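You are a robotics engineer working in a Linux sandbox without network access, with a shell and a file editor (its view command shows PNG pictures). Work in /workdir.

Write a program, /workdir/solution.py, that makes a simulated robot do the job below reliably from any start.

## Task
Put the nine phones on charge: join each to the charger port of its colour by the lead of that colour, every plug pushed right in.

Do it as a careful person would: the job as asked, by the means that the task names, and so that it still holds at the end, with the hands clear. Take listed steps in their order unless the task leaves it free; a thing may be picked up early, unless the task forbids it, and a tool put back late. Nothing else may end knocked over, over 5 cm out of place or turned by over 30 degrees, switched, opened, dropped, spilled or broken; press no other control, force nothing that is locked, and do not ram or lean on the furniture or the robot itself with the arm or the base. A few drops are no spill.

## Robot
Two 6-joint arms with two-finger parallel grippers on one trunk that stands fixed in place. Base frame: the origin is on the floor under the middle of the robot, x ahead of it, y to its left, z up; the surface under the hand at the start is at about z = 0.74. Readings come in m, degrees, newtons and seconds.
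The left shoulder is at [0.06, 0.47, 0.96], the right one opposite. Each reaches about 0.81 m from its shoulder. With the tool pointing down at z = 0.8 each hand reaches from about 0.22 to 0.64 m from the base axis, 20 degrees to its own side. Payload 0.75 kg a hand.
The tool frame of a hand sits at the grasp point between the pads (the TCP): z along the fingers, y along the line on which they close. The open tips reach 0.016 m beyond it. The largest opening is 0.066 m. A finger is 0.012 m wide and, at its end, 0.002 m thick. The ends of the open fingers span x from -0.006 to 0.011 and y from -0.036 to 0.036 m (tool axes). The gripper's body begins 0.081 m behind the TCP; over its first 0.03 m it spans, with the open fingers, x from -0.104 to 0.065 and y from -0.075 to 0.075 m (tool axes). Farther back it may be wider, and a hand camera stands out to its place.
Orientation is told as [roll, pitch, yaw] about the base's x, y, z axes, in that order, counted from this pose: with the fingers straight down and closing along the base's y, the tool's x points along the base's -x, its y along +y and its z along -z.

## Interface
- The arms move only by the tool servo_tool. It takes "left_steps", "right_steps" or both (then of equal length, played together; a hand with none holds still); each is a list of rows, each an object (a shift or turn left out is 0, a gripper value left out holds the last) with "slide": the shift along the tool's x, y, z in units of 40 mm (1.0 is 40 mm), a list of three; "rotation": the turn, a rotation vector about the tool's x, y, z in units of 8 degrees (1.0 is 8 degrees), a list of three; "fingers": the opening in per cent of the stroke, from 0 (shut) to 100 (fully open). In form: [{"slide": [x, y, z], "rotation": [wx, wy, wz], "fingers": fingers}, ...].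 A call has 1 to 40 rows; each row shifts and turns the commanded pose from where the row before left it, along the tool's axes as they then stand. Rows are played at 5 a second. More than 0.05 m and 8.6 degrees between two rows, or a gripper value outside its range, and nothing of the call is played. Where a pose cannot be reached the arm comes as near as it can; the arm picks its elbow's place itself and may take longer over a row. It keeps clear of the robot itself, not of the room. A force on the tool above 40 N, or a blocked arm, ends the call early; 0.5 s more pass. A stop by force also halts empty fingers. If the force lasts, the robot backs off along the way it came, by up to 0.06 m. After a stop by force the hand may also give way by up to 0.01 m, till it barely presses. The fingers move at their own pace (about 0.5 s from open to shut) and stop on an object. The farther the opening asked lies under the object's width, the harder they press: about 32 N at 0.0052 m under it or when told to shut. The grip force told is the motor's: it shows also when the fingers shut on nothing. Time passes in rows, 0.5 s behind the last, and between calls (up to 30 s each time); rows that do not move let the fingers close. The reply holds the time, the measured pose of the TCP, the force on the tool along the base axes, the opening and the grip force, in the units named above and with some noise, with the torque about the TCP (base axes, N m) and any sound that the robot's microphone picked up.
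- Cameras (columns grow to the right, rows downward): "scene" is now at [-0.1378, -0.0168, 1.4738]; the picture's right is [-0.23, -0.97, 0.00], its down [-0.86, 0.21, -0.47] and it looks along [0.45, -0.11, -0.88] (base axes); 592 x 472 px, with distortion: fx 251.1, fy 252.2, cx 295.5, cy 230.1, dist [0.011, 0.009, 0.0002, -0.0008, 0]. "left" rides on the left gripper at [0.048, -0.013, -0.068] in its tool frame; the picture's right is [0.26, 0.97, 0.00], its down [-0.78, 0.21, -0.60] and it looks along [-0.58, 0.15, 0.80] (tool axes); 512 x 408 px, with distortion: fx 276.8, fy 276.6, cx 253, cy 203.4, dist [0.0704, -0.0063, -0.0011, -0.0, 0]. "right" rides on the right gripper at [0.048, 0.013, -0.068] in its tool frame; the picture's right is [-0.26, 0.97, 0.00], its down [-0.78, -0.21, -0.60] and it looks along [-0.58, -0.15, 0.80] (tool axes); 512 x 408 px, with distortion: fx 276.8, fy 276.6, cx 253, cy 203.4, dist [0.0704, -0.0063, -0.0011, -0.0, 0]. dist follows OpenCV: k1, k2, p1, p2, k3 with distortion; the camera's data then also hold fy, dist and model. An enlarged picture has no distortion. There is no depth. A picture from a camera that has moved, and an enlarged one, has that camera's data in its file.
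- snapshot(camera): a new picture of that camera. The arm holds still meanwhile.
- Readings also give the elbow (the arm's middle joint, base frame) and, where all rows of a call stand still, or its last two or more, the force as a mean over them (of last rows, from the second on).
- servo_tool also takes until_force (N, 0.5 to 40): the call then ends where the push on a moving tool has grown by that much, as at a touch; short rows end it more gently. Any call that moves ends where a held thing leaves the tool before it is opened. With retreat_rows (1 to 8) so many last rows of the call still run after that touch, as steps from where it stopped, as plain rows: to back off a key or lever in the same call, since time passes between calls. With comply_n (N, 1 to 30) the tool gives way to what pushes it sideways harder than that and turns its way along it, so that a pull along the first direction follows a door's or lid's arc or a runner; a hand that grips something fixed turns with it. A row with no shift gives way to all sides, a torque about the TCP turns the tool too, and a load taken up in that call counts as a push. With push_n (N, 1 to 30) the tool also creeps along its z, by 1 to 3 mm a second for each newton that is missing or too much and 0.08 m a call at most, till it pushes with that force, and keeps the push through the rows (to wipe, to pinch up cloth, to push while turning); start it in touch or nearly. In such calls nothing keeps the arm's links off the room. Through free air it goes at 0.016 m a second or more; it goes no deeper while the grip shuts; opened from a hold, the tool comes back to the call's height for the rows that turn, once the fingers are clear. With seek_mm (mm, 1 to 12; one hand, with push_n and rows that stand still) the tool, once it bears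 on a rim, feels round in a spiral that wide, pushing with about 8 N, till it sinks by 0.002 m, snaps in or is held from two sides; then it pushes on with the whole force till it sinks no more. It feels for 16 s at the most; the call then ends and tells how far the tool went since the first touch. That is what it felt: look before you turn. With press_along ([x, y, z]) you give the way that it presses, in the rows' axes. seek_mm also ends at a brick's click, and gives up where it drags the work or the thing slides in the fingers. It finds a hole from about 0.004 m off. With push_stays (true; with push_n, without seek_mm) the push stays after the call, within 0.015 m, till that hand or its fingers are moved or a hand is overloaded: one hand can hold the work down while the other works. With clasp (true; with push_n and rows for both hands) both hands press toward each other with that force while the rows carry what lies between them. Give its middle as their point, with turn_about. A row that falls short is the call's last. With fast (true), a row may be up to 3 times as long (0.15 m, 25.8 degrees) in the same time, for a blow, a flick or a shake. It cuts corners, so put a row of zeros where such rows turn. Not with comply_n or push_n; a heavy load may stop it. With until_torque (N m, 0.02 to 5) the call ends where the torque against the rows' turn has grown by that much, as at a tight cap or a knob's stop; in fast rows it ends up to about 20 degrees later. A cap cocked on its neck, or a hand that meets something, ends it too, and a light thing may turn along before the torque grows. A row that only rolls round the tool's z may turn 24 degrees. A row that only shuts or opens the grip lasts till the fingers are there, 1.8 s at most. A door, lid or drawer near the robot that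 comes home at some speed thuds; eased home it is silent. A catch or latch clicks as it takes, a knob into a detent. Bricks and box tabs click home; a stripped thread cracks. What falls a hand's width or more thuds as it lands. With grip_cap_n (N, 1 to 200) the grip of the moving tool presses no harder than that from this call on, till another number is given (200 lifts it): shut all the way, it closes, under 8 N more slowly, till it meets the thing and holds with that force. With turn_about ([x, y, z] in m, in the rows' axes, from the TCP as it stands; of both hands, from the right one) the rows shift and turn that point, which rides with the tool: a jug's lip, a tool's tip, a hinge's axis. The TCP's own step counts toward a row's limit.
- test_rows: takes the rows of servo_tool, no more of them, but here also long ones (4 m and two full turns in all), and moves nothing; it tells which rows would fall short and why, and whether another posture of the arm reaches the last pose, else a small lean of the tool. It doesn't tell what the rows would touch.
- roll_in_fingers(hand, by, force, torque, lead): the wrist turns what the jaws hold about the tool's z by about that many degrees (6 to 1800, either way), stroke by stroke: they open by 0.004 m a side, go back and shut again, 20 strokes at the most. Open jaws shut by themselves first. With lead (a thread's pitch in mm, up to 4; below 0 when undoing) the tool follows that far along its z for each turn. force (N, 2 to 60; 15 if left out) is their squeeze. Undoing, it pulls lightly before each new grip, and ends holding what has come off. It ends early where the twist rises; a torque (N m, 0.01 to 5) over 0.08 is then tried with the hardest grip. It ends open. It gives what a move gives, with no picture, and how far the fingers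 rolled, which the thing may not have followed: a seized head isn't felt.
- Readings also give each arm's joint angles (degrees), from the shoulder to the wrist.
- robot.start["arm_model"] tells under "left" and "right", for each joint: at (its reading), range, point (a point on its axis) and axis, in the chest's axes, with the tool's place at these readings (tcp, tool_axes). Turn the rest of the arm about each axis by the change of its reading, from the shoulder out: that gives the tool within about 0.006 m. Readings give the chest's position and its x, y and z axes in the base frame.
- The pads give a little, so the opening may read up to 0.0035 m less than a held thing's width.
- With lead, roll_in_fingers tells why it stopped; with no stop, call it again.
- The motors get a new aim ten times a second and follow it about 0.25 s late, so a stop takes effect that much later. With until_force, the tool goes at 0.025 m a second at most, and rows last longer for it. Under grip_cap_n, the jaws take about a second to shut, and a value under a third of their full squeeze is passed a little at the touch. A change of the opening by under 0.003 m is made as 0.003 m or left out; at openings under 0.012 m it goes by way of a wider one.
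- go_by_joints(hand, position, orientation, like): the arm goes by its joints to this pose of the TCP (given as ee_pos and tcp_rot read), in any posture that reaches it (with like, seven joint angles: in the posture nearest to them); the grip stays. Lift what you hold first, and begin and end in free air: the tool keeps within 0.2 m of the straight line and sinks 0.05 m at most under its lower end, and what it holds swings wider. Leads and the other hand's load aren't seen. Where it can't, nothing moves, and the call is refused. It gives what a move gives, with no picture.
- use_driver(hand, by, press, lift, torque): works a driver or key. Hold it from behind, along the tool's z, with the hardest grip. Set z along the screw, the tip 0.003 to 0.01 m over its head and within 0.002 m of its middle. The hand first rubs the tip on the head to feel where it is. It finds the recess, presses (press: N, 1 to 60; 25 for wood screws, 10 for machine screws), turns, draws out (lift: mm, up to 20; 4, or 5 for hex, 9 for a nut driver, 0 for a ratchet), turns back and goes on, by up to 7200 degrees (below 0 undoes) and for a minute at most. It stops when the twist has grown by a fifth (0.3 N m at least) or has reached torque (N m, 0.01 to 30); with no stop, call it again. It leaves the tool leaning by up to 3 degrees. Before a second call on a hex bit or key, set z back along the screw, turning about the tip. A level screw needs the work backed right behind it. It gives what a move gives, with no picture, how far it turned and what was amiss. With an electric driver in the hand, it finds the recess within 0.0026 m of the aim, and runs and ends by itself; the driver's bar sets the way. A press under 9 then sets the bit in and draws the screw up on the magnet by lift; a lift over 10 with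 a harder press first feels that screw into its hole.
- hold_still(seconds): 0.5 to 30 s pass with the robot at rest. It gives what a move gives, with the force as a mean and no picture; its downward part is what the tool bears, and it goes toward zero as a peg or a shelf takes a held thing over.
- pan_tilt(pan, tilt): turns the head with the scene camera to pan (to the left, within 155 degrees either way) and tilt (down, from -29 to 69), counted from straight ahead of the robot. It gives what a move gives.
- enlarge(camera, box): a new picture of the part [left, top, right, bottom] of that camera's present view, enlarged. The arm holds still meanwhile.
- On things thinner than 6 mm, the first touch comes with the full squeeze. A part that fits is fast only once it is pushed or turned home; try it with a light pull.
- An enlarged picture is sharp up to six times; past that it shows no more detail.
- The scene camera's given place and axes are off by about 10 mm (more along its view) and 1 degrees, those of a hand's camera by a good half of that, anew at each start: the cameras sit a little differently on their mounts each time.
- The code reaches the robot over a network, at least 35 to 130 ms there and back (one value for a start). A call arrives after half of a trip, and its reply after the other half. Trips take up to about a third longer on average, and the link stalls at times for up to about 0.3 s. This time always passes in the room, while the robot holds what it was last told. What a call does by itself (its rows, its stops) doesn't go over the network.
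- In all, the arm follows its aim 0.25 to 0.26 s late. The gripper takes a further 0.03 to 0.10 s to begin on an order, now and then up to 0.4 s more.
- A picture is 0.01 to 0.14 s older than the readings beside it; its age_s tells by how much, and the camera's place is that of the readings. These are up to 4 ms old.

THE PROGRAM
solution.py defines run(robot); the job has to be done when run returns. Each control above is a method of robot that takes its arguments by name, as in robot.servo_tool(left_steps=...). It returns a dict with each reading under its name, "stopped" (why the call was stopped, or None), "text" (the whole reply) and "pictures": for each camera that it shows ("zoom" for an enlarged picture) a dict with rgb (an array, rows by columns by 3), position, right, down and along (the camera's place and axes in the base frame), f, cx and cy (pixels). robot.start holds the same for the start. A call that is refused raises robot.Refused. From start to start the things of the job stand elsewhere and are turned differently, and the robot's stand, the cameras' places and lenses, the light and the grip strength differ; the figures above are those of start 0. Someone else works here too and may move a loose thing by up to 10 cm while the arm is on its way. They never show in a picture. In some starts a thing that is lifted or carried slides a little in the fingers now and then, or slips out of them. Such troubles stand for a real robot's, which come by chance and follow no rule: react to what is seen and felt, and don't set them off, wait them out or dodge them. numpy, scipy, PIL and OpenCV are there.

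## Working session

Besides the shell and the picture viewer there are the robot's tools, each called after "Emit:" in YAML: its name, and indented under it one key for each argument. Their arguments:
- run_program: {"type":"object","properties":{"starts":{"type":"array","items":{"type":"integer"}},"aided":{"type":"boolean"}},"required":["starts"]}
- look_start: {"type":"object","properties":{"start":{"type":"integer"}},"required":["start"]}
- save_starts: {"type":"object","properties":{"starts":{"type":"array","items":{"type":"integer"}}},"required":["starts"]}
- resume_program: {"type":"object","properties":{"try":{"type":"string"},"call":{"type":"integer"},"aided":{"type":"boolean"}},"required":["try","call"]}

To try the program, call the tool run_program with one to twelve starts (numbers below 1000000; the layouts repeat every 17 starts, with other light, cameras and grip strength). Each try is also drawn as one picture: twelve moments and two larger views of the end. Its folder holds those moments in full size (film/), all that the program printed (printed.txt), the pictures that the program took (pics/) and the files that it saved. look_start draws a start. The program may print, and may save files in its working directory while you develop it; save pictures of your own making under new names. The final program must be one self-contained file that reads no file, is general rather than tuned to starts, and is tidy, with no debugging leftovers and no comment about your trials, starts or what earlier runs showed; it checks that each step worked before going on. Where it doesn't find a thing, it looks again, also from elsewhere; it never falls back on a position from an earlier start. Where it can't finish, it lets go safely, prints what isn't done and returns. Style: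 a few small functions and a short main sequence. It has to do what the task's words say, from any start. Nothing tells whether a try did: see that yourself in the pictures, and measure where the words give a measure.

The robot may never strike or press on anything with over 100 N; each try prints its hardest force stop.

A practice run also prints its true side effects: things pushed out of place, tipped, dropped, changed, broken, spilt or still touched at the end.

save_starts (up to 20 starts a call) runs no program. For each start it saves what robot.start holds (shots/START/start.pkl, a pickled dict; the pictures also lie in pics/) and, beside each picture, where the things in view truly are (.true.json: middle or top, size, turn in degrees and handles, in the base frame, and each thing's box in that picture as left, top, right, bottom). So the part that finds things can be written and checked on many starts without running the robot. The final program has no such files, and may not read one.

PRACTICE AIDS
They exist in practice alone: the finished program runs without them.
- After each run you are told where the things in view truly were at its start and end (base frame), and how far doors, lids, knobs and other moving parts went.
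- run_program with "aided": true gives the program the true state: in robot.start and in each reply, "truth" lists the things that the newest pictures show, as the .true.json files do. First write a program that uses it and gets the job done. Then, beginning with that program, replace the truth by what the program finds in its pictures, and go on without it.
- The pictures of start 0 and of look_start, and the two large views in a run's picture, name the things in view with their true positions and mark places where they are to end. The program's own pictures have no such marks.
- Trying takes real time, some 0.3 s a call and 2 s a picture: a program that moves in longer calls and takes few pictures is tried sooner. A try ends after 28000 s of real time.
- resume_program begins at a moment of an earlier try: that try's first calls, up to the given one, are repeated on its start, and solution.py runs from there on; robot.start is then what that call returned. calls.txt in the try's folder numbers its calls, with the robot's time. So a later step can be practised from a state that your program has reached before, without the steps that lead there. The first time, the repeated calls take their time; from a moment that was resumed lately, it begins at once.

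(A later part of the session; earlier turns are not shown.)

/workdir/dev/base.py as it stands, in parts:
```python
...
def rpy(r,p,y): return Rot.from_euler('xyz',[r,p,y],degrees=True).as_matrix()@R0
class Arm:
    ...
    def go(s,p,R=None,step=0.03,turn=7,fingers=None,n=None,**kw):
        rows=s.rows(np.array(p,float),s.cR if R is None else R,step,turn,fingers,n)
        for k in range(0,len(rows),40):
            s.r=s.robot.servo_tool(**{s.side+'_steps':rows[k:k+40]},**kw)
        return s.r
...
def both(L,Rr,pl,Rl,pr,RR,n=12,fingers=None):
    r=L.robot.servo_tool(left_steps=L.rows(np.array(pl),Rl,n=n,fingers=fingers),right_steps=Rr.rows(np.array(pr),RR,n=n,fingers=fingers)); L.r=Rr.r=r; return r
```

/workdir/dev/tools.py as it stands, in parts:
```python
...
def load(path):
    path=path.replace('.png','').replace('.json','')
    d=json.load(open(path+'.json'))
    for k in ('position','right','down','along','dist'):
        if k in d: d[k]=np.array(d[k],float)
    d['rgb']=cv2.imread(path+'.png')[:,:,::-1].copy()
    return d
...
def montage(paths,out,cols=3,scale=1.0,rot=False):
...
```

Emit:
run_program:
  starts: [9,10,11,12,13,14,15,16]

```text
start 9: the program crashed; ended at 6 s after 8 calls; force stops 0; side effects: none; picture: runs/006_start9/film.png
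truly, at the start (base frame, m): red charging lead middle [0.361, 0.288, 0.742]; red large plug middle [0.419, 0.346, 0.744], turned -61.0 degrees; red small plug middle [0.438, 0.308, 0.743], turned -61.0 degrees; blue charging lead middle [0.481, -0.276, 0.742]; blue large plug middle [0.552, -0.236, 0.744], turned -76.0 degrees; blue small plug middle [0.56, -0.278, 0.743], turned -76.0 degrees; yellow charging lead middle [0.28, 0.365, 0.742]; yellow large plug middle [0.349, 0.408, 0.744], turned -73.0 degrees; yellow small plug middle [0.359, 0.367, 0.743], turned -73.0 degrees; green charging lead middle [0.608, -0.364, 0.742]; green large plug middle [0.663, -0.304, 0.744], turned -57.0 degrees; green small plug middle [0.684, -0.34, 0.743], turned -57.0 degrees; pink charging lead middle [0.327, -0.294, 0.742]; pink large plug middle [0.397, -0.246, 0.744], turned -66.0 degrees; pink small plug middle [0.399, -0.281, 0.743], turned -60.0 degrees; orange charging lead middle [0.481, 0.317, 0.742]
truly, at the end (base frame, m): red charging lead middle [0.361, 0.288, 0.742]; red large plug middle [0.419, 0.346, 0.744], turned -61.0 degrees; blue charging lead middle [0.481, -0.276, 0.742]; blue large plug middle [0.552, -0.236, 0.744], turned -76.0 degrees; blue small plug middle [0.56, -0.278, 0.743], turned -76.0 degrees; yellow charging lead middle [0.28, 0.365, 0.742]; yellow large plug middle [0.349, 0.408, 0.744], turned -73.0 degrees; yellow small plug middle [0.359, 0.367, 0.743], turned -73.0 degrees; green charging lead middle [0.608, -0.364, 0.742]; green large plug middle [0.663, -0.304, 0.744], turned -57.0 degrees; green small plug middle [0.684, -0.34, 0.743], turned -57.0 degrees; pink charging lead middle [0.327, -0.294, 0.742]; pink large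 plug middle [0.397, -0.246, 0.744], turned -66.0 degrees; pink small plug middle [0.399, -0.281, 0.743], turned -60.0 degrees; orange charging lead middle [0.481, 0.317, 0.742]; orange large plug middle [0.538, 0.352, 0.744], turned -69.0 degrees
1798069290.0164375 2
[95, 184, 255, 304]
3.76 times; it has an f, cx and cy of its own
[229, 185, 363, 303]
4.06 times; it has an f, cx and cy of its own
[337, 185, 496, 304]
3.77 times; it has an f, cx and cy of its own
Traceback (most recent call last):
  File "solution.py", line 58, in run
    r=robot.snapshot(camera=s); print(s,r[s+'_width'],r[s+'_ee_pos'],r[s+'_tcp_rot'])
                                        ~^^^^^^^^^^^^
KeyError: 'left_width'

start 10: the program crashed; ended at 6 s after 8 calls; force stops 0; side effects: none; picture: runs/006_start10/film.png
truly, at the start (base frame, m): red charging lead middle [0.303, 0.277, 0.742]; red large plug middle [0.367, 0.327, 0.744], turned -67.0 degrees; red small plug middle [0.382, 0.287, 0.743], turned -67.0 degrees; blue charging lead middle [0.506, -0.236, 0.742]; blue large plug middle [0.585, -0.261, 0.744], turned -122.0 degrees; blue small plug middle [0.558, -0.294, 0.743], turned -122.0 degrees; yellow charging lead middle [0.352, 0.354, 0.742]; yellow large plug middle [0.418, 0.402, 0.744], turned -68.0 degrees; yellow small plug middle [0.431, 0.362, 0.743], turned -68.0 degrees; green charging lead middle [0.45, -0.402, 0.742]; green large plug middle [0.505, -0.342, 0.744], turned -57.0 degrees; green small plug middle [0.526, -0.378, 0.743], turned -57.0 degrees; pink charging lead middle [0.279, -0.27, 0.742]; pink large plug middle [0.354, -0.239, 0.744], turned -82.0 degrees; pink small plug middle [0.358, -0.279, 0.743], turned -83.0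 degrees; orange charging lead middle [0.595, 0.313, 0.742]
truly, at the end (base frame, m): red charging lead middle [0.303, 0.277, 0.742]; red large plug middle [0.367, 0.327, 0.744], turned -67.0 degrees; red small plug middle [0.382, 0.287, 0.743], turned -67.0 degrees; blue charging lead middle [0.506, -0.236, 0.742]; blue large plug middle [0.585, -0.261, 0.744], turned -122.0 degrees; blue small plug middle [0.558, -0.294, 0.743], turned -122.0 degrees; yellow charging lead middle [0.352, 0.354, 0.742]; yellow large plug middle [0.418, 0.402, 0.744], turned -68.0 degrees; yellow small plug middle [0.431, 0.362, 0.743], turned -68.0 degrees; green charging lead middle [0.45, -0.402, 0.742]; green large plug middle [0.505, -0.342, 0.744], turned -57.0 degrees; green small plug middle [0.526, -0.378, 0.743], turned -57.0 degrees; pink charging lead middle [0.279, -0.27, 0.742]; pink large plug middle [0.354, -0.239, 0.744], turned -82.0 degrees; pink small plug middle [0.358, -0.279, 0.743], turned -83.0 degrees; orange charging lead middle [0.595, 0.313, 0.742]
1798069288.967852 2
[77, 181, 251, 311]
3.46 times; it has an f, cx and cy of its own
[223, 181, 368, 309]
3.74 times; it has an f, cx and cy of its own
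[339, 181, 512, 310]
3.46 times; it has an f, cx and cy of its own
Traceback (most recent call last):
  File "solution.py", line 58, in run
    r=robot.snapshot(camera=s); print(s,r[s+'_width'],r[s+'_ee_pos'],r[s+'_tcp_rot'])
                                        ~^^^^^^^^^^^^
KeyError: 'left_width'

start 11: the program crashed; ended at 6 s after 8 calls; force stops 0; side effects: none; picture: runs/006_start11/film.png
truly, at the start (base frame, m): red charging lead middle [0.239, 0.179, 0.741]; red large plug middle [0.29, 0.242, 0.744], turned -54.0 degrees; red small plug middle [0.313, 0.207, 0.743], turned -54.0 degrees; blue charging lead middle [0.623, -0.305, 0.742]; blue large plug middle [0.677, -0.243, 0.744], turned -56.0 degrees; blue small plug middle [0.699, -0.279, 0.743], turned -56.0 degrees; yellow charging lead middle [0.255, 0.367, 0.742]; yellow large plug middle [0.332, 0.397, 0.744], turned -84.0 degrees; yellow small plug middle [0.334, 0.355, 0.743], turned -84.0 degrees; green charging lead middle [0.487, -0.361, 0.742]; green large plug middle [0.548, -0.307, 0.744], turned -64.0 degrees; green small plug middle [0.565, -0.346, 0.743], turned -64.0 degrees; pink charging lead middle [0.341, -0.115, 0.742]; pink large plug middle [0.422, -0.101, 0.744], turned -95.0 degrees; pink small plug middle [0.416, -0.143, 0.743], turned -95.0 degrees; orange charging lead middle [0.424, 0.362, 0.742]
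truly, at the end (base frame, m): red charging lead middle [0.239, 0.179, 0.741]; red large plug middle [0.29, 0.242, 0.744], turned -54.0 degrees; red small plug middle [0.313, 0.207, 0.743], turned -54.0 degrees; blue charging lead middle [0.623, -0.305, 0.742]; blue large plug middle [0.677, -0.243, 0.744], turned -56.0 degrees; blue small plug middle [0.699, -0.279, 0.743], turned -56.0 degrees; yellow charging lead middle [0.255, 0.367, 0.742]; yellow large plug middle [0.332, 0.397, 0.744], turned -84.0 degrees; yellow small plug middle [0.334, 0.355, 0.743], turned -84.0 degrees; green charging lead middle [0.487, -0.361, 0.742]; green large plug middle [0.548, -0.307, 0.744], turned -64.0 degrees; green small plug middle [0.565, -0.346, 0.743], turned -64.0 degrees; pink charging lead middle [0.341, -0.115, 0.742]; pink large plug middle [0.422, -0.101, 0.744], turned -95.0 degrees; pink small plug middle [0.416, -0.143, 0.743], turned -95.0 degrees; orange charging lead middle [0.424, 0.362, 0.742]
1798069312.0091674 2
[47, 173, 245, 321]
3.04 times; it has an f, cx and cy of its own
[212, 173, 378, 320]
3.26 times; it has an f, cx and cy of its own
[346, 173, 543, 321]
3.04 times; it has an f, cx and cy of its own
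Traceback (most recent call last):
  File "solution.py", line 58, in run
    r=robot.snapshot(camera=s); print(s,r[s+'_width'],r[s+'_ee_pos'],r[s+'_tcp_rot'])
                                        ~^^^^^^^^^^^^
KeyError: 'left_width'

start 12: the program crashed; ended at 6 s after 8 calls; force stops 0; side effects: none; picture: runs/006_start12/film.png
truly, at the start (base frame, m): red charging lead middle [0.346, 0.242, 0.742]; red large plug middle [0.422, 0.272, 0.744], turned -83.0 degrees; red small plug middle [0.425, 0.23, 0.743], turned -83.0 degrees; blue charging lead middle [0.447, -0.186, 0.742]; blue large plug middle [0.528, -0.179, 0.744], turned -100.0 degrees; blue small plug middle [0.519, -0.22, 0.743], turned -100.0 degrees; yellow charging lead middle [0.341, 0.477, 0.742]; yellow large plug middle [0.409, 0.523, 0.744], turned -71.0 degrees; yellow small plug middle [0.42, 0.482, 0.743], turned -71.0 degrees; green charging lead middle [0.467, -0.322, 0.742]; green large plug middle [0.536, -0.277, 0.744], turned -72.0 degrees; green small plug middle [0.547, -0.318, 0.743], turned -72.0 degrees; pink charging lead middle [0.245, -0.179, 0.741]; pink large plug middle [0.311, -0.131, 0.744], turned -69.0 degrees; pink small plug middle [0.324, -0.171, 0.743], turned -69.0 degrees; orange charging lead middle [0.472, 0.374, 0.742]
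truly, at the end (base frame, m): red charging lead middle [0.346, 0.242, 0.742]; red large plug middle [0.422, 0.272, 0.744], turned -83.0 degrees; red small plug middle [0.425, 0.23, 0.743], turned -83.0 degrees; blue charging lead middle [0.447, -0.186, 0.742]; blue large plug middle [0.528, -0.179, 0.744], turned -100.0 degrees; blue small plug middle [0.519, -0.22, 0.743], turned -100.0 degrees; yellow charging lead middle [0.341, 0.477, 0.742]; yellow large plug middle [0.409, 0.523, 0.744], turned -71.0 degrees; yellow small plug middle [0.42, 0.482, 0.743], turned -71.0 degrees; green charging lead middle [0.467, -0.322, 0.742]; green large plug middle [0.536, -0.277, 0.744], turned -72.0 degrees; green small plug middle [0.547, -0.318, 0.743], turned -72.0 degrees; pink charging lead middle [0.245, -0.179, 0.741]; pink large plug middle [0.311, -0.131, 0.744], turned -69.0 degrees; pink small plug middle [0.324, -0.171, 0.743], turned -69.0 degrees; orange charging lead middle [0.472, 0.374, 0.742]
1798069287.8721588 2
[37, 171, 243, 325]
2.92 times; it has an f, cx and cy of its own
[209, 171, 382, 323]
3.15 times; it has an f, cx and cy of its own
[348, 171, 553, 324]
2.92 times; it has an f, cx and cy of its own
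Traceback (most recent call last):
  File "solution.py", line 58, in run
    r=robot.snapshot(camera=s); print(s,r[s+'_width'],r[s+'_ee_pos'],r[s+'_tcp_rot'])
                                        ~^^^^^^^^^^^^
KeyError: 'left_width'

start 13: the program crashed; ended at 6 s after 8 calls; force stops 0; side effects: none; picture: runs/006_start13/film.png
truly, at the start (base frame, m): red charging lead middle [0.252, 0.208, 0.742]; red large plug middle [0.334, 0.212, 0.744], turned -102.0 degrees; red small plug middle [0.322, 0.171, 0.743], turned -102.0 degrees; blue charging lead middle [0.465, -0.363, 0.742]; blue large plug middle [0.53, -0.313, 0.744], turned -67.0 degrees; blue small plug middle [0.543, -0.35, 0.743], turned -65.0 degrees; yellow charging lead middle [0.331, 0.355, 0.742]; yellow large plug middle [0.386, 0.415, 0.744], turned -57.0 degrees; yellow small plug middle [0.407, 0.379, 0.743], turned -57.0 degrees; green charging lead middle [0.601, -0.375, 0.742]; green large plug middle [0.682, -0.364, 0.744], turned -97.0 degrees; green small plug middle [0.674, -0.405, 0.743], turned -97.0 degrees; pink charging lead middle [0.263, -0.265, 0.742]; pink large plug middle [0.331, -0.219, 0.744], turned -71.0 degrees; pink small plug middle [0.343, -0.259, 0.743], turned -71.0 degrees; orange charging lead middle [0.519, 0.244, 0.742]
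truly, at the end (base frame, m): red charging lead middle [0.252, 0.208, 0.742]; red large plug middle [0.334, 0.212, 0.744], turned -102.0 degrees; red small plug middle [0.322, 0.171, 0.743], turned -102.0 degrees; blue charging lead middle [0.465, -0.363, 0.742]; blue large plug middle [0.53, -0.313, 0.744], turned -67.0 degrees; blue small plug middle [0.543, -0.35, 0.743], turned -65.0 degrees; yellow charging lead middle [0.331, 0.355, 0.742]; yellow large plug middle [0.386, 0.415, 0.744], turned -57.0 degrees; yellow small plug middle [0.407, 0.379, 0.743], turned -57.0 degrees; green charging lead middle [0.601, -0.375, 0.742]; green large plug middle [0.682, -0.364, 0.744], turned -97.0 degrees; green small plug middle [0.674, -0.405, 0.743], turned -97.0 degrees; pink charging lead middle [0.263, -0.265, 0.742]; pink large plug middle [0.331, -0.219, 0.744], turned -71.0 degrees; pink small plug middle [0.343, -0.259, 0.743], turned -71.0 degrees; orange charging lead middle [0.519, 0.244, 0.742]
1798069289.2559566 2
[72, 179, 250, 312]
3.38 times; it has an f, cx and cy of its own
[221, 179, 370, 311]
3.63 times; it has an f, cx and cy of its own
[341, 179, 519, 312]
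3.37 times; it has an f, cx and cy of its own
Traceback (most recent call last):
  File "solution.py", line 58, in run
    r=robot.snapshot(camera=s); print(s,r[s+'_width'],r[s+'_ee_pos'],r[s+'_tcp_rot'])
                                        ~^^^^^^^^^^^^
KeyError: 'left_width'

start 14: the program crashed; ended at 6 s after 8 calls; force stops 0; side effects: none; picture: runs/006_start14/film.png
truly, at the start (base frame, m): red charging lead middle [0.292, 0.269, 0.742]; red large plug middle [0.372, 0.252, 0.744], turned -117.0 degrees; red small plug middle [0.351, 0.215, 0.743], turned -117.0 degrees; blue charging lead middle [0.556, -0.231, 0.742]; blue large plug middle [0.636, -0.254, 0.744], turned -125.0 degrees; blue small plug middle [0.61, -0.287, 0.743], turned -125.0 degrees; yellow charging lead middle [0.369, 0.456, 0.743]; yellow large plug middle [0.45, 0.454, 0.744], turned -106.0 degrees; yellow small plug middle [0.437, 0.414, 0.743], turned -107.0 degrees; green charging lead middle [0.42, -0.436, 0.742]; green large plug middle [0.489, -0.391, 0.744], turned -72.0 degrees; green small plug middle [0.5, -0.431, 0.743], turned -72.0 degrees; pink charging lead middle [0.319, -0.203, 0.742]; pink large plug middle [0.401, -0.206, 0.744], turned -107.0 degrees; pink small plug middle [0.387, -0.245, 0.743], turned -107.0 degrees; orange charging lead middle [0.505, 0.358, 0.742]
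truly, at the end (base frame, m): red charging lead middle [0.292, 0.269, 0.742]; red large plug middle [0.372, 0.252, 0.744], turned -117.0 degrees; red small plug middle [0.351, 0.215, 0.743], turned -117.0 degrees; blue charging lead middle [0.556, -0.231, 0.742]; blue large plug middle [0.636, -0.254, 0.744], turned -125.0 degrees; blue small plug middle [0.61, -0.287, 0.743], turned -125.0 degrees; yellow charging lead middle [0.369, 0.456, 0.743]; yellow large plug middle [0.45, 0.454, 0.744], turned -106.0 degrees; yellow small plug middle [0.437, 0.414, 0.743], turned -107.0 degrees; green charging lead middle [0.42, -0.436, 0.742]; green large plug middle [0.489, -0.391, 0.744], turned -72.0 degrees; green small plug middle [0.5, -0.431, 0.743], turned -72.0 degrees; pink charging lead middle [0.319, -0.203, 0.742]; pink large plug middle [0.401, -0.206, 0.744], turned -107.0 degrees; pink small plug middle [0.387, -0.245, 0.743], turned -107.0 degrees; orange charging lead middle [0.505, 0.358, 0.742]
1798069312.9250288 2
[94, 184, 255, 304]
3.74 times; it has an f, cx and cy of its own
[228, 185, 363, 303]
4.06 times; it has an f, cx and cy of its own
[337, 185, 496, 304]
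3.77 times; it has an f, cx and cy of its own
Traceback (most recent call last):
  File "solution.py", line 58, in run
    r=robot.snapshot(camera=s); print(s,r[s+'_width'],r[s+'_ee_pos'],r[s+'_tcp_rot'])
                                        ~^^^^^^^^^^^^
KeyError: 'left_width'

start 15: the program crashed; ended at 6 s after 8 calls; force stops 0; side effects: none; picture: runs/006_start15/film.png
truly, at the start (base frame, m): red charging lead middle [0.341, 0.247, 0.742]; red large plug middle [0.408, 0.294, 0.744], turned -70.0 degrees; red small plug middle [0.421, 0.253, 0.743], turned -70.0 degrees; blue charging lead middle [0.548, -0.261, 0.742]; blue large plug middle [0.63, -0.256, 0.744], turned -102.0 degrees; blue small plug middle [0.619, -0.297, 0.743], turned -102.0 degrees; yellow charging lead middle [0.265, 0.389, 0.742]; yellow large plug middle [0.345, 0.407, 0.744], turned -92.0 degrees; yellow small plug middle [0.341, 0.365, 0.744], turned -92.0 degrees; green charging lead middle [0.619, -0.329, 0.742]; green large plug middle [0.701, -0.33, 0.744], turned -106.0 degrees; green small plug middle [0.687, -0.37, 0.743], turned -106.0 degrees; pink charging lead middle [0.259, -0.176, 0.742]; pink large plug middle [0.339, -0.194, 0.744], turned -117.0 degrees; pink small plug middle [0.318, -0.23, 0.743], turned -117.0 degrees; orange charging lead middle [0.577, 0.306, 0.742]
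truly, at the end (base frame, m): red charging lead middle [0.341, 0.247, 0.742]; red large plug middle [0.408, 0.294, 0.744], turned -70.0 degrees; red small plug middle [0.421, 0.253, 0.743], turned -70.0 degrees; blue charging lead middle [0.548, -0.261, 0.742]; blue large plug middle [0.63, -0.256, 0.744], turned -102.0 degrees; blue small plug middle [0.619, -0.297, 0.743], turned -102.0 degrees; yellow charging lead middle [0.265, 0.389, 0.742]; yellow large plug middle [0.345, 0.407, 0.744], turned -92.0 degrees; yellow small plug middle [0.341, 0.365, 0.744], turned -92.0 degrees; green charging lead middle [0.619, -0.329, 0.742]; green large plug middle [0.701, -0.33, 0.744], turned -106.0 degrees; green small plug middle [0.687, -0.37, 0.743], turned -106.0 degrees; pink charging lead middle [0.259, -0.176, 0.742]; pink large plug middle [0.339, -0.194, 0.744], turned -117.0 degrees; pink small plug middle [0.318, -0.23, 0.743], turned -117.0 degrees; orange charging lead middle [0.577, 0.306, 0.742]
1798069316.1387668 2
[59, 177, 247, 317]
3.20 times; it has an f, cx and cy of its own
[216, 177, 374, 316]
3.44 times; it has an f, cx and cy of its own
[343, 176, 530, 316]
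3.20 times; it has an f, cx and cy of its own
Traceback (most recent call last):
  File "solution.py", line 58, in run
    r=robot.snapshot(camera=s); print(s,r[s+'_width'],r[s+'_ee_pos'],r[s+'_tcp_rot'])
                                        ~^^^^^^^^^^^^
KeyError: 'left_width'

start 16: the program crashed; ended at 6 s after 8 calls; force stops 0; side effects: none; picture: runs/006_start16/film.png
truly, at the start (base frame, m): red charging lead middle [0.235, 0.187, 0.742]; red large plug middle [0.316, 0.187, 0.744], turned -105.0 degrees; red small plug middle [0.304, 0.147, 0.743], turned -105.0 degrees; blue charging lead middle [0.378, -0.44, 0.742]; blue large plug middle [0.455, -0.414, 0.744], turned -86.0 degrees; blue small plug middle [0.456, -0.456, 0.743], turned -86.0 degrees; yellow charging lead middle [0.268, 0.329, 0.742]; yellow large plug middle [0.347, 0.309, 0.744], turned -119.0 degrees; yellow small plug middle [0.325, 0.274, 0.743], turned -119.0 degrees; green charging lead middle [0.447, -0.511, 0.742]; green large plug middle [0.519, -0.473, 0.744], turned -77.0 degrees; green small plug middle [0.526, -0.515, 0.743], turned -77.0 degrees; pink charging lead middle [0.315, -0.414, 0.743]; pink large plug middle [0.394, -0.388, 0.744], turned -85.0 degrees; pink small plug middle [0.391, -0.432, 0.744], turned -86.0 degrees; orange charging lead middle [0.58, 0.164, 0.742]
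truly, at the end (base frame, m): red charging lead middle [0.235, 0.187, 0.742]; red large plug middle [0.316, 0.187, 0.744], turned -105.0 degrees; red small plug middle [0.304, 0.147, 0.743], turned -105.0 degrees; blue charging lead middle [0.378, -0.44, 0.742]; blue large plug middle [0.455, -0.414, 0.744], turned -86.0 degrees; blue small plug middle [0.456, -0.456, 0.743], turned -86.0 degrees; yellow charging lead middle [0.268, 0.329, 0.742]; yellow large plug middle [0.347, 0.309, 0.744], turned -119.0 degrees; yellow small plug middle [0.325, 0.274, 0.743], turned -119.0 degrees; green charging lead middle [0.447, -0.511, 0.742]; green large plug middle [0.519, -0.473, 0.744], turned -77.0 degrees; green small plug middle [0.526, -0.515, 0.743], turned -77.0 degrees; pink charging lead middle [0.315, -0.414, 0.743]; pink large plug middle [0.394, -0.388, 0.744], turned -85.0 degrees; pink small plug middle [0.391, -0.432, 0.744], turned -86.0 degrees; orange charging lead middle [0.58, 0.164, 0.742]
1798069313.753578 2
[68, 179, 249, 314]
3.33 times; it has an f, cx and cy of its own
[220, 179, 371, 312]
3.60 times; it has an f, cx and cy of its own
[341, 179, 521, 313]
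3.33 times; it has an f, cx and cy of its own
Traceback (most recent call last):
  File "solution.py", line 58, in run
    r=robot.snapshot(camera=s); print(s,r[s+'_width'],r[s+'_ee_pos'],r[s+'_tcp_rot'])
                                        ~^^^^^^^^^^^^
KeyError: 'left_width'
```

```bash
cd /workdir; for d in runs/0*; do echo $d $(head -1 $d/printed.txt | cut -c1-40) $(tail -1 $d/printed.txt | cut -c1-20); done; cat runs/005_start0/printed.txt; ls runs/005_start0/pics/*.png
```

```text
runs/002_start0 [{'name': 'red charging lead', 'centre': ['Refused', 'start']
runs/003_start0 right t 2.4 pos [ 0.3314 -0.418 1.018 21.973979234695435
runs/004_start0 right t 2.6 pos [ 0.331 -0.2475 0.905 [{'name': 'red charg
runs/005_start0 1798069217.155797 2 KeyError: 'left_widt
runs/005_start1 1798069219.455927 2 KeyError: 'left_widt
runs/005_start2 1798069187.7546177 2 KeyError: 'left_widt
runs/005_start3 1798069219.6274683 2 KeyError: 'left_widt
runs/005_start4 1798069218.8853745 2 KeyError: 'left_widt
runs/005_start5 1798069188.2661934 2 KeyError: 'left_widt
runs/005_start6 1798069187.7345943 2 KeyError: 'left_widt
runs/005_start7 1798069243.272309 2 KeyError: 'left_widt
runs/005_start8 1798069187.7525213 2 KeyError: 'left_widt
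runs/006_start10 1798069288.967852 2 KeyError: 'left_widt
runs/006_start11 1798069312.0091674 2 KeyError: 'left_widt
runs/006_start12 1798069287.8721588 2 KeyError: 'left_widt
runs/006_start13 1798069289.2559566 2 KeyError: 'left_widt
runs/006_start14 1798069312.9250288 2 KeyError: 'left_widt
runs/006_start15 1798069316.1387668 2 KeyError: 'left_widt
runs/006_start16 1798069313.753578 2 KeyError: 'left_widt
runs/006_start9 1798069290.0164375 2 KeyError: 'left_widt
1798069217.155797 2
[83, 181, 253, 308]
3.54 times; it has an f, cx and cy of its own
[225, 182, 366, 307]
3.83 times; it has an f, cx and cy of its own
[339, 182, 507, 308]
3.57 times; it has an f, cx and cy of its own
Traceback (most recent call last):
  File "solution.py", line 58, in run
    r=robot.snapshot(camera=s); print(s,r[s+'_width'],r[s+'_ee_pos'],r[s+'_tcp_rot'])
                                        ~^^^^^^^^^^^^
KeyError: 'left_width'
runs/005_start0/pics/000_left.png
runs/005_start0/pics/000_right.png
runs/005_start0/pics/000_scene.png
runs/005_start0/pics/003_scene.png
runs/005_start0/pics/004_zoom.png
runs/005_start0/pics/005_zoom.png
runs/005_start0/pics/006_zoom.png
runs/005_start0/pics/008_left.png
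```

```bash
cd /workdir
cat > dev/ortho.py <<'EOF'
import sys; sys.path.insert(0,'/workdir/dev')
from tools import *
def rundir(s): return f'/workdir/runs/005_start{s}' if s<9 else f'/workdir/runs/006_start{s}'
def ortho(pics,z=0.744,res=0.001,x=(0.8,0.2),y=(0.65,-0.65)):
    xs=np.arange(x[0],x[1],-res); ys=np.arange(y[0],y[1],-res)
    X,Y=np.meshgrid(xs,ys,indexing='ij'); P=np.stack([X,Y,np.full_like(X,z)],-1)
    out=np.zeros(X.shape+(3,),np.uint8); best=np.full(X.shape,0.0)
    for p in pics:
        c=(P-p['position'])@np.array([p['right'],p['down'],p['along']]).T
        u=(c[...,0]/c[...,2]*p['f']+p['cx']).astype('f4'); v=(c[...,1]/c[...,2]*p['f']+p['cy']).astype('f4')
        h,w=p['rgb'].shape[:2]; m=np.minimum(np.minimum(u,w-1-u),np.minimum(v,h-1-v))
        im=cv2.remap(p['rgb'],u,v,cv2.INTER_LINEAR); k=m>best; out[k]=im[k]; best[k]=m[k]
    return out
if __name__=='__main__':
    ims=[]
    for s in range(17):
        o=ortho([load(f'{rundir(s)}/pics/00{k}_zoom') for k in (4,5,6)])[:,:,::-1].copy()
        cv2.putText(o,str(s),(5,35),0,1.2,(0,0,255),2); cv2.imwrite(f'/workdir/tmp/o{s}.png',o); ims.append(o)
    montage(ims[:8],'/workdir/tmp/a.png',2,0.6); montage(ims[8:],'/workdir/tmp/b.png',2,0.6)
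EOF
python3 dev/ortho.py
```

```text
(no output)
```

View /workdir/tmp/a.png

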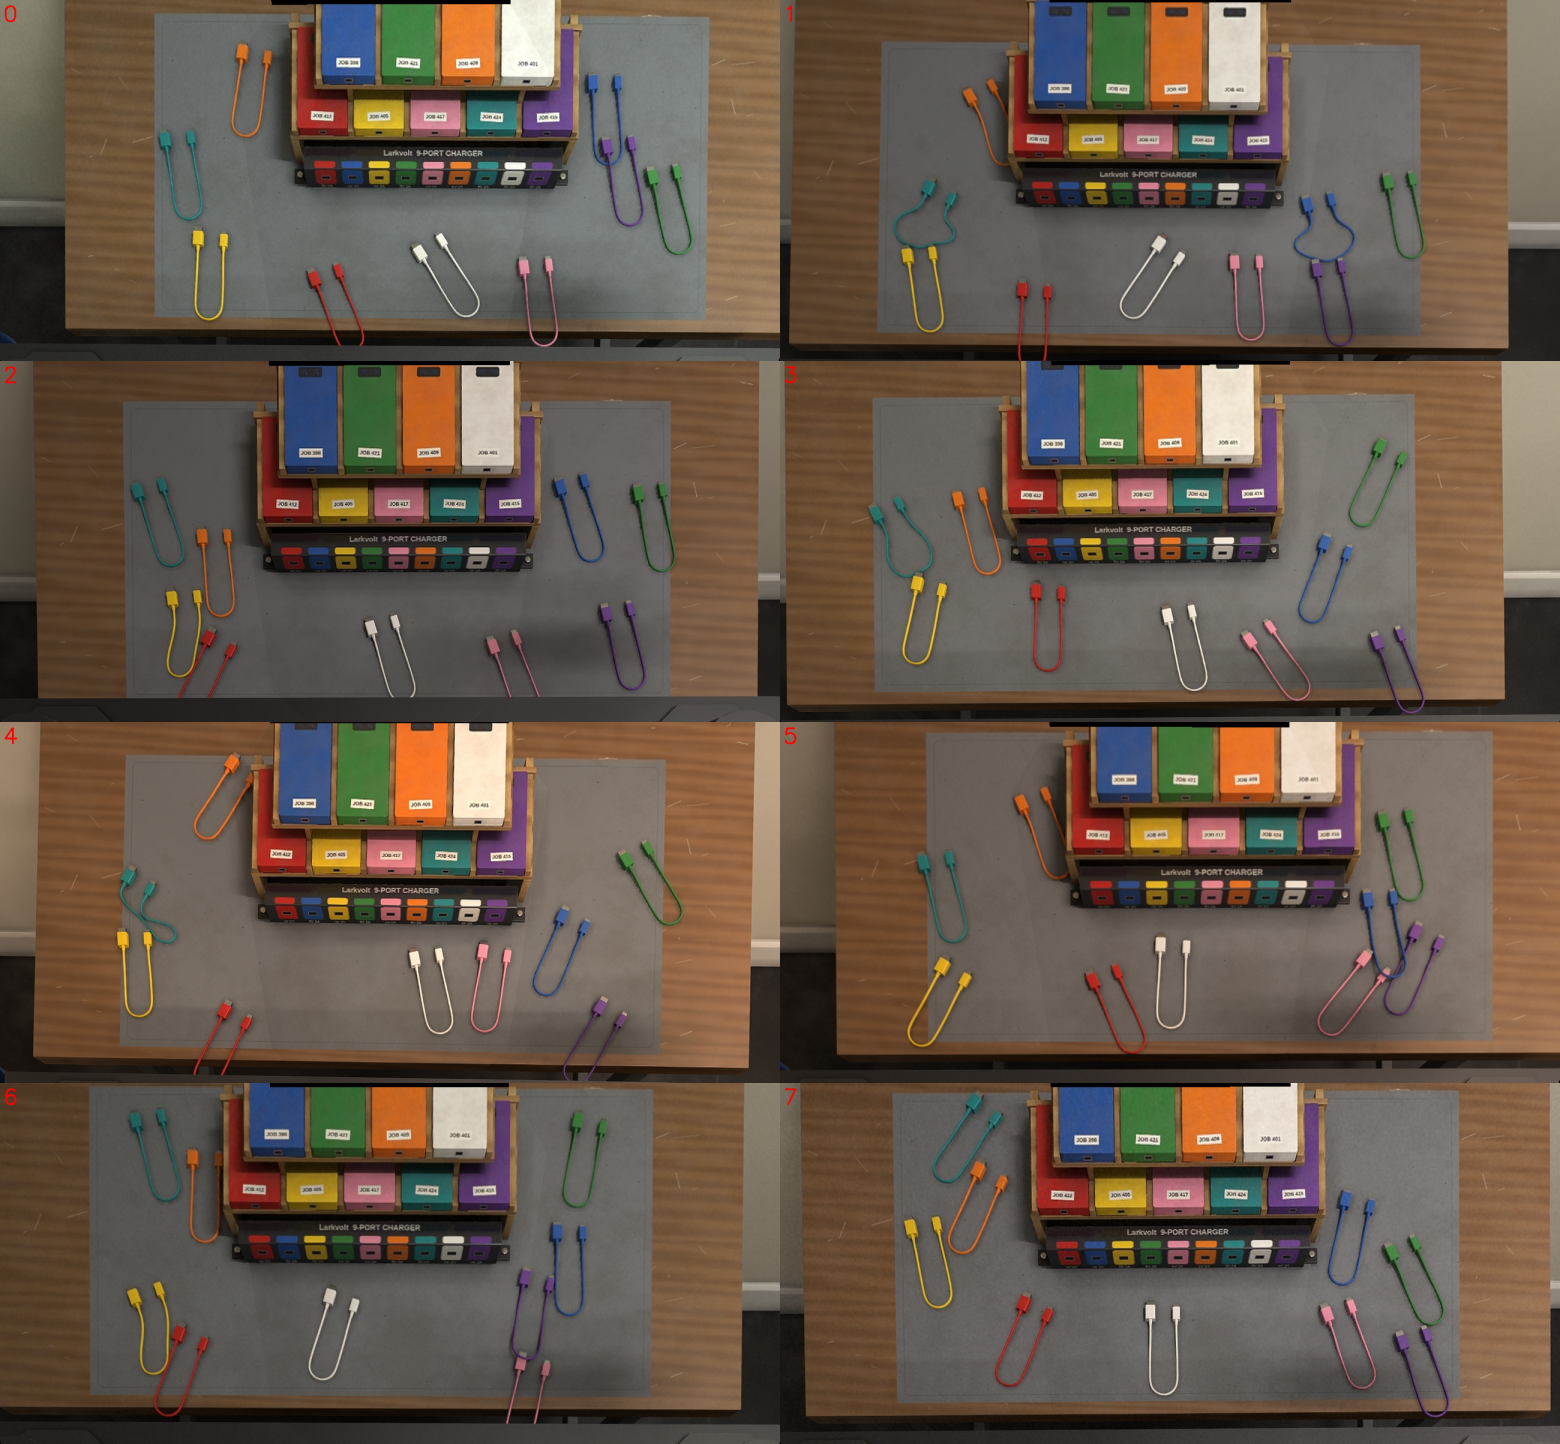

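View /workdir/tmp/b.png

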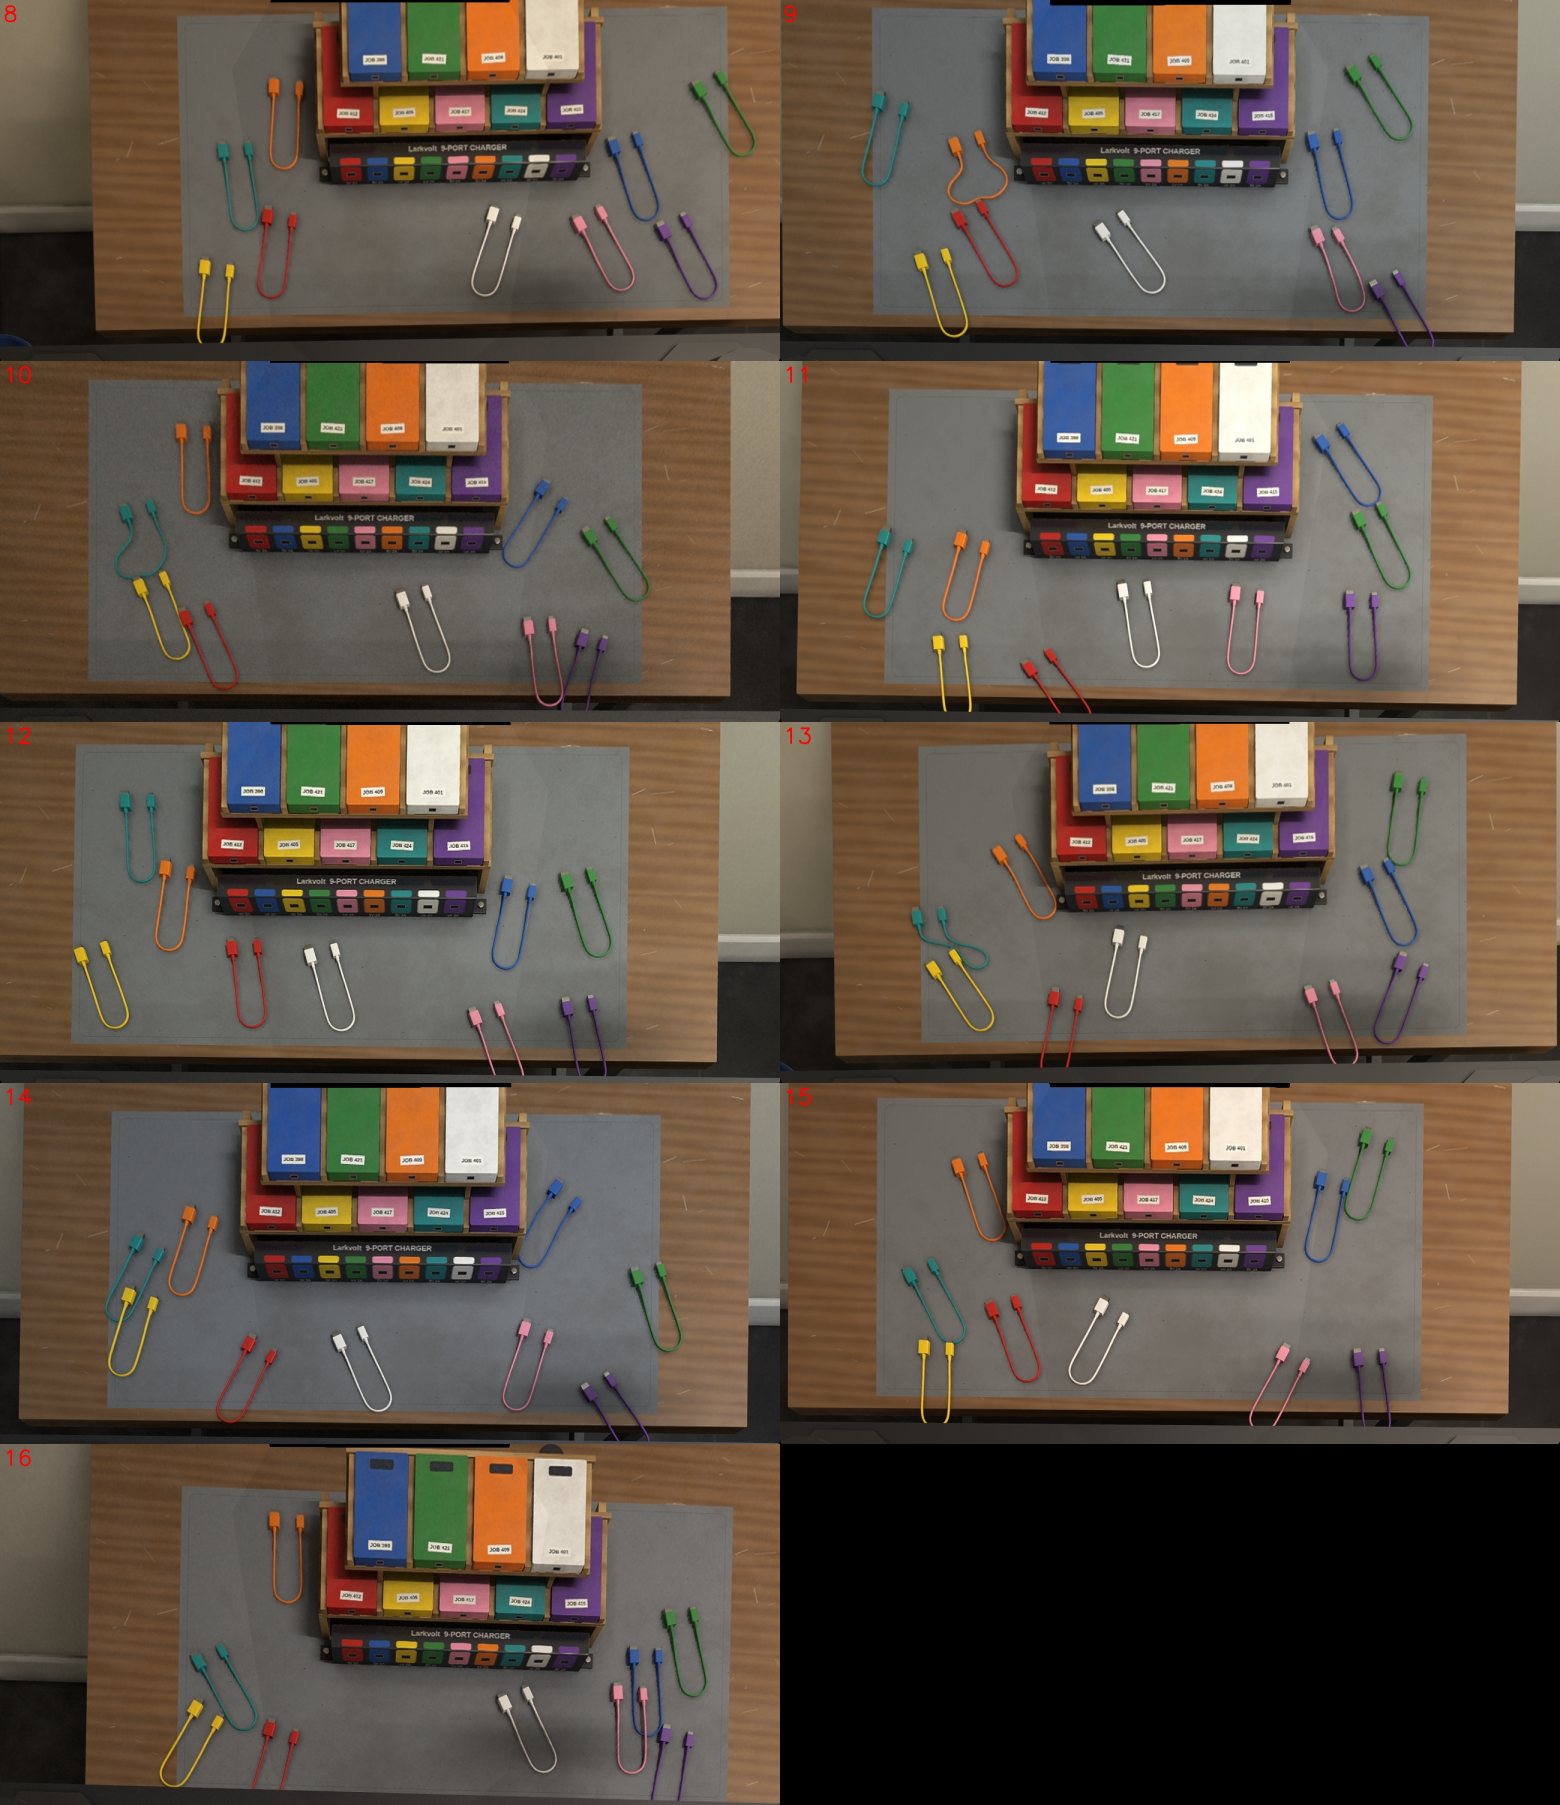

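```bash
cd /workdir; cat > dev/e4.py <<'EOF'
def run(robot):
    L=Arm(robot,'left'); Rr=Arm(robot,'right'); log=[]
    both(L,Rr,[0.32,0.47,1.08],rpy(0,-30,0),[0.32,-0.47,1.08],rpy(0,-30,0),n=14)
    def rec(A,tag,boxes=(),snap=True):
        pics=[]
        if snap: pics.append(robot.snapshot(camera=A.side)['pictures'][A.side])
        for b in boxes: pics.append(robot.enlarge(camera=A.side,box=b)['pictures']['zoom'])
        for p in pics: p['rgb']=cv2.imencode('.png',p['rgb'])[1]
        log.append(dict(tag=tag,side=A.side,cp=A.cp.copy(),cR=A.cR.copy(),r={k:v for k,v in A.r.items() if k not in('pictures','text')},pics=pics))
    for f in (100,70,45,20):
        both(L,Rr,L.cp,L.cR,Rr.cp,Rr.cR,n=3,fingers=f)
        for A in (L,Rr): rec(A,'fingers',[[130,100,390,308]])
    both(L,Rr,L.cp,L.cR,Rr.cp,Rr.cR,n=3,fingers=100)
    tiles=[[0,0,190,150],[160,0,350,150],[320,0,510,150],[160,110,380,290]]
    for A,sg,ys in ((L,1,(0.10,-0.02)),(Rr,-1,(-0.22,-0.12,-0.02))):
        for y in ys:
            A.go([0.40,y,0.90],rpy(0,-45,0)); rec(A,'sfm',tiles)
            A.go([0.44,y,0.83],rpy(0,-40,0)); rec(A,'sfm',tiles)
            A.go([0.44,y,0.785],rpy(0,-30,0)); rec(A,'sfm',tiles)
        A.go([0.42,0.08 if sg>0 else -0.1,0.80],rpy(0,-30,0))
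        if sg>0:
            rec(A,'step',[[160,110,380,290]],False)
            for ax in (2,1,0):
                for d in [2]*6+[-2]*10+[2]*4:
                    p=A.cp.copy(); p[ax]+=d/1000; A.go(p); rec(A,'step',[[160,110,380,290]],False)
            for k in range(3):
                A.r=robot.hold_still(seconds=3); rec(A,'hold',[[160,110,380,290]],False)
        A.go([0.32,0.47*sg,1.0])
    pickle.dump(dict(log=log,model=robot.start['arm_model']),open('log.pkl','wb'))
EOF
cat dev/base.py dev/e4.py > solution.py
```

```text
(no output)
```

Emit:
run_program:
  starts: [0,17]

```text
start 0: the program ran to its end; ended at 126 s after 243 calls; force stops 0; side effects: none; picture: runs/007_start0/film.png
truly, at the start (base frame, m): red charging lead middle [0.26, 0.075, 0.742]; red large plug middle [0.326, 0.123, 0.744], turned -69.0 degrees; red small plug middle [0.34, 0.083, 0.743], turned -69.0 degrees; blue charging lead middle [0.573, -0.361, 0.742]; blue large plug middle [0.65, -0.334, 0.744], turned -86.0 degrees; blue small plug middle [0.651, -0.376, 0.743], turned -86.0 degrees; yellow charging lead middle [0.312, 0.298, 0.742]; yellow large plug middle [0.392, 0.316, 0.744], turned -92.0 degrees; yellow small plug middle [0.388, 0.274, 0.743], turned -92.0 degrees; green charging lead middle [0.425, -0.475, 0.742]; green large plug middle [0.497, -0.435, 0.744], turned -76.0 degrees; green small plug middle [0.505, -0.476, 0.743], turned -76.0 degrees; pink charging lead middle [0.272, -0.255, 0.742]; pink large plug middle [0.347, -0.224, 0.744], turned -82.0 degrees; pink small plug middle [0.351, -0.265, 0.743], turned -82.0 degrees; orange charging lead middle [0.614, 0.234, 0.742]
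truly, at the end (base frame, m): red charging lead middle [0.26, 0.075, 0.742]; red large plug middle [0.326, 0.123, 0.744], turned -69.0 degrees; red small plug middle [0.34, 0.083, 0.743], turned -69.0 degrees; blue charging lead middle [0.573, -0.361, 0.742]; blue large plug middle [0.65, -0.334, 0.744], turned -86.0 degrees; blue small plug middle [0.651, -0.376, 0.743], turned -86.0 degrees; yellow charging lead middle [0.312, 0.298, 0.742]; yellow large plug middle [0.392, 0.316, 0.744], turned -92.0 degrees; yellow small plug middle [0.388, 0.274, 0.743], turned -92.0 degrees; green charging lead middle [0.425, -0.475, 0.742]; green large plug middle [0.497, -0.435, 0.744], turned -76.0 degrees; green small plug middle [0.505, -0.476, 0.743], turned -76.0 degrees; pink charging lead middle [0.272, -0.255, 0.742]; pink large plug middle [0.347, -0.224, 0.744], turned -82.0 degrees; pink small plug middle [0.351, -0.265, 0.743], turned -82.0 degrees; orange charging lead middle [0.614, 0.234, 0.742]

start 17: the program ran to its end; ended at 111 s after 243 calls; force stops 0; side effects: none; picture: runs/007_start17/film.png
truly, at the start (base frame, m): red charging lead middle [0.26, 0.075, 0.742]; red large plug middle [0.326, 0.123, 0.744], turned -69.0 degrees; red small plug middle [0.34, 0.083, 0.743], turned -69.0 degrees; blue charging lead middle [0.572, -0.361, 0.742]; blue large plug middle [0.65, -0.335, 0.744], turned -86.0 degrees; blue small plug middle [0.651, -0.377, 0.743], turned -86.0 degrees; yellow charging lead middle [0.312, 0.298, 0.742]; yellow large plug middle [0.392, 0.316, 0.744], turned -93.0 degrees; yellow small plug middle [0.388, 0.274, 0.743], turned -92.0 degrees; green charging lead middle [0.425, -0.475,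 0.742]; green large plug middle [0.497, -0.435, 0.744], turned -76.0 degrees; green small plug middle [0.505, -0.476, 0.743], turned -76.0 degrees; pink charging lead middle [0.272, -0.255, 0.742]; pink large plug middle [0.347, -0.224, 0.744], turned -82.0 degrees; pink small plug middle [0.351, -0.266, 0.743], turned -82.0 degrees; orange charging lead middle [0.615, 0.234, 0.742]
truly, at the end (base frame, m): red charging lead middle [0.26, 0.075, 0.742]; red large plug middle [0.326, 0.123, 0.744], turned -69.0 degrees; red small plug middle [0.34, 0.083, 0.743], turned -69.0 degrees; blue charging lead middle [0.572, -0.361, 0.742]; blue large plug middle [0.65, -0.335, 0.744], turned -86.0 degrees; blue small plug middle [0.651, -0.377, 0.743], turned -86.0 degrees; yellow charging lead middle [0.312, 0.298, 0.742]; yellow large plug middle [0.392, 0.316, 0.744], turned -93.0 degrees; yellow small plug middle [0.388, 0.274, 0.743], turned -92.0 degrees; green charging lead middle [0.425, -0.475, 0.742]; green large plug middle [0.497, -0.435, 0.744], turned -76.0 degrees; green small plug middle [0.505, -0.476, 0.743], turned -76.0 degrees; pink charging lead middle [0.272, -0.255, 0.742]; pink large plug middle [0.347, -0.224, 0.744], turned -82.0 degrees; pink small plug middle [0.351, -0.266, 0.743], turned -82.0 degrees; orange charging lead middle [0.615, 0.234, 0.742]
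```

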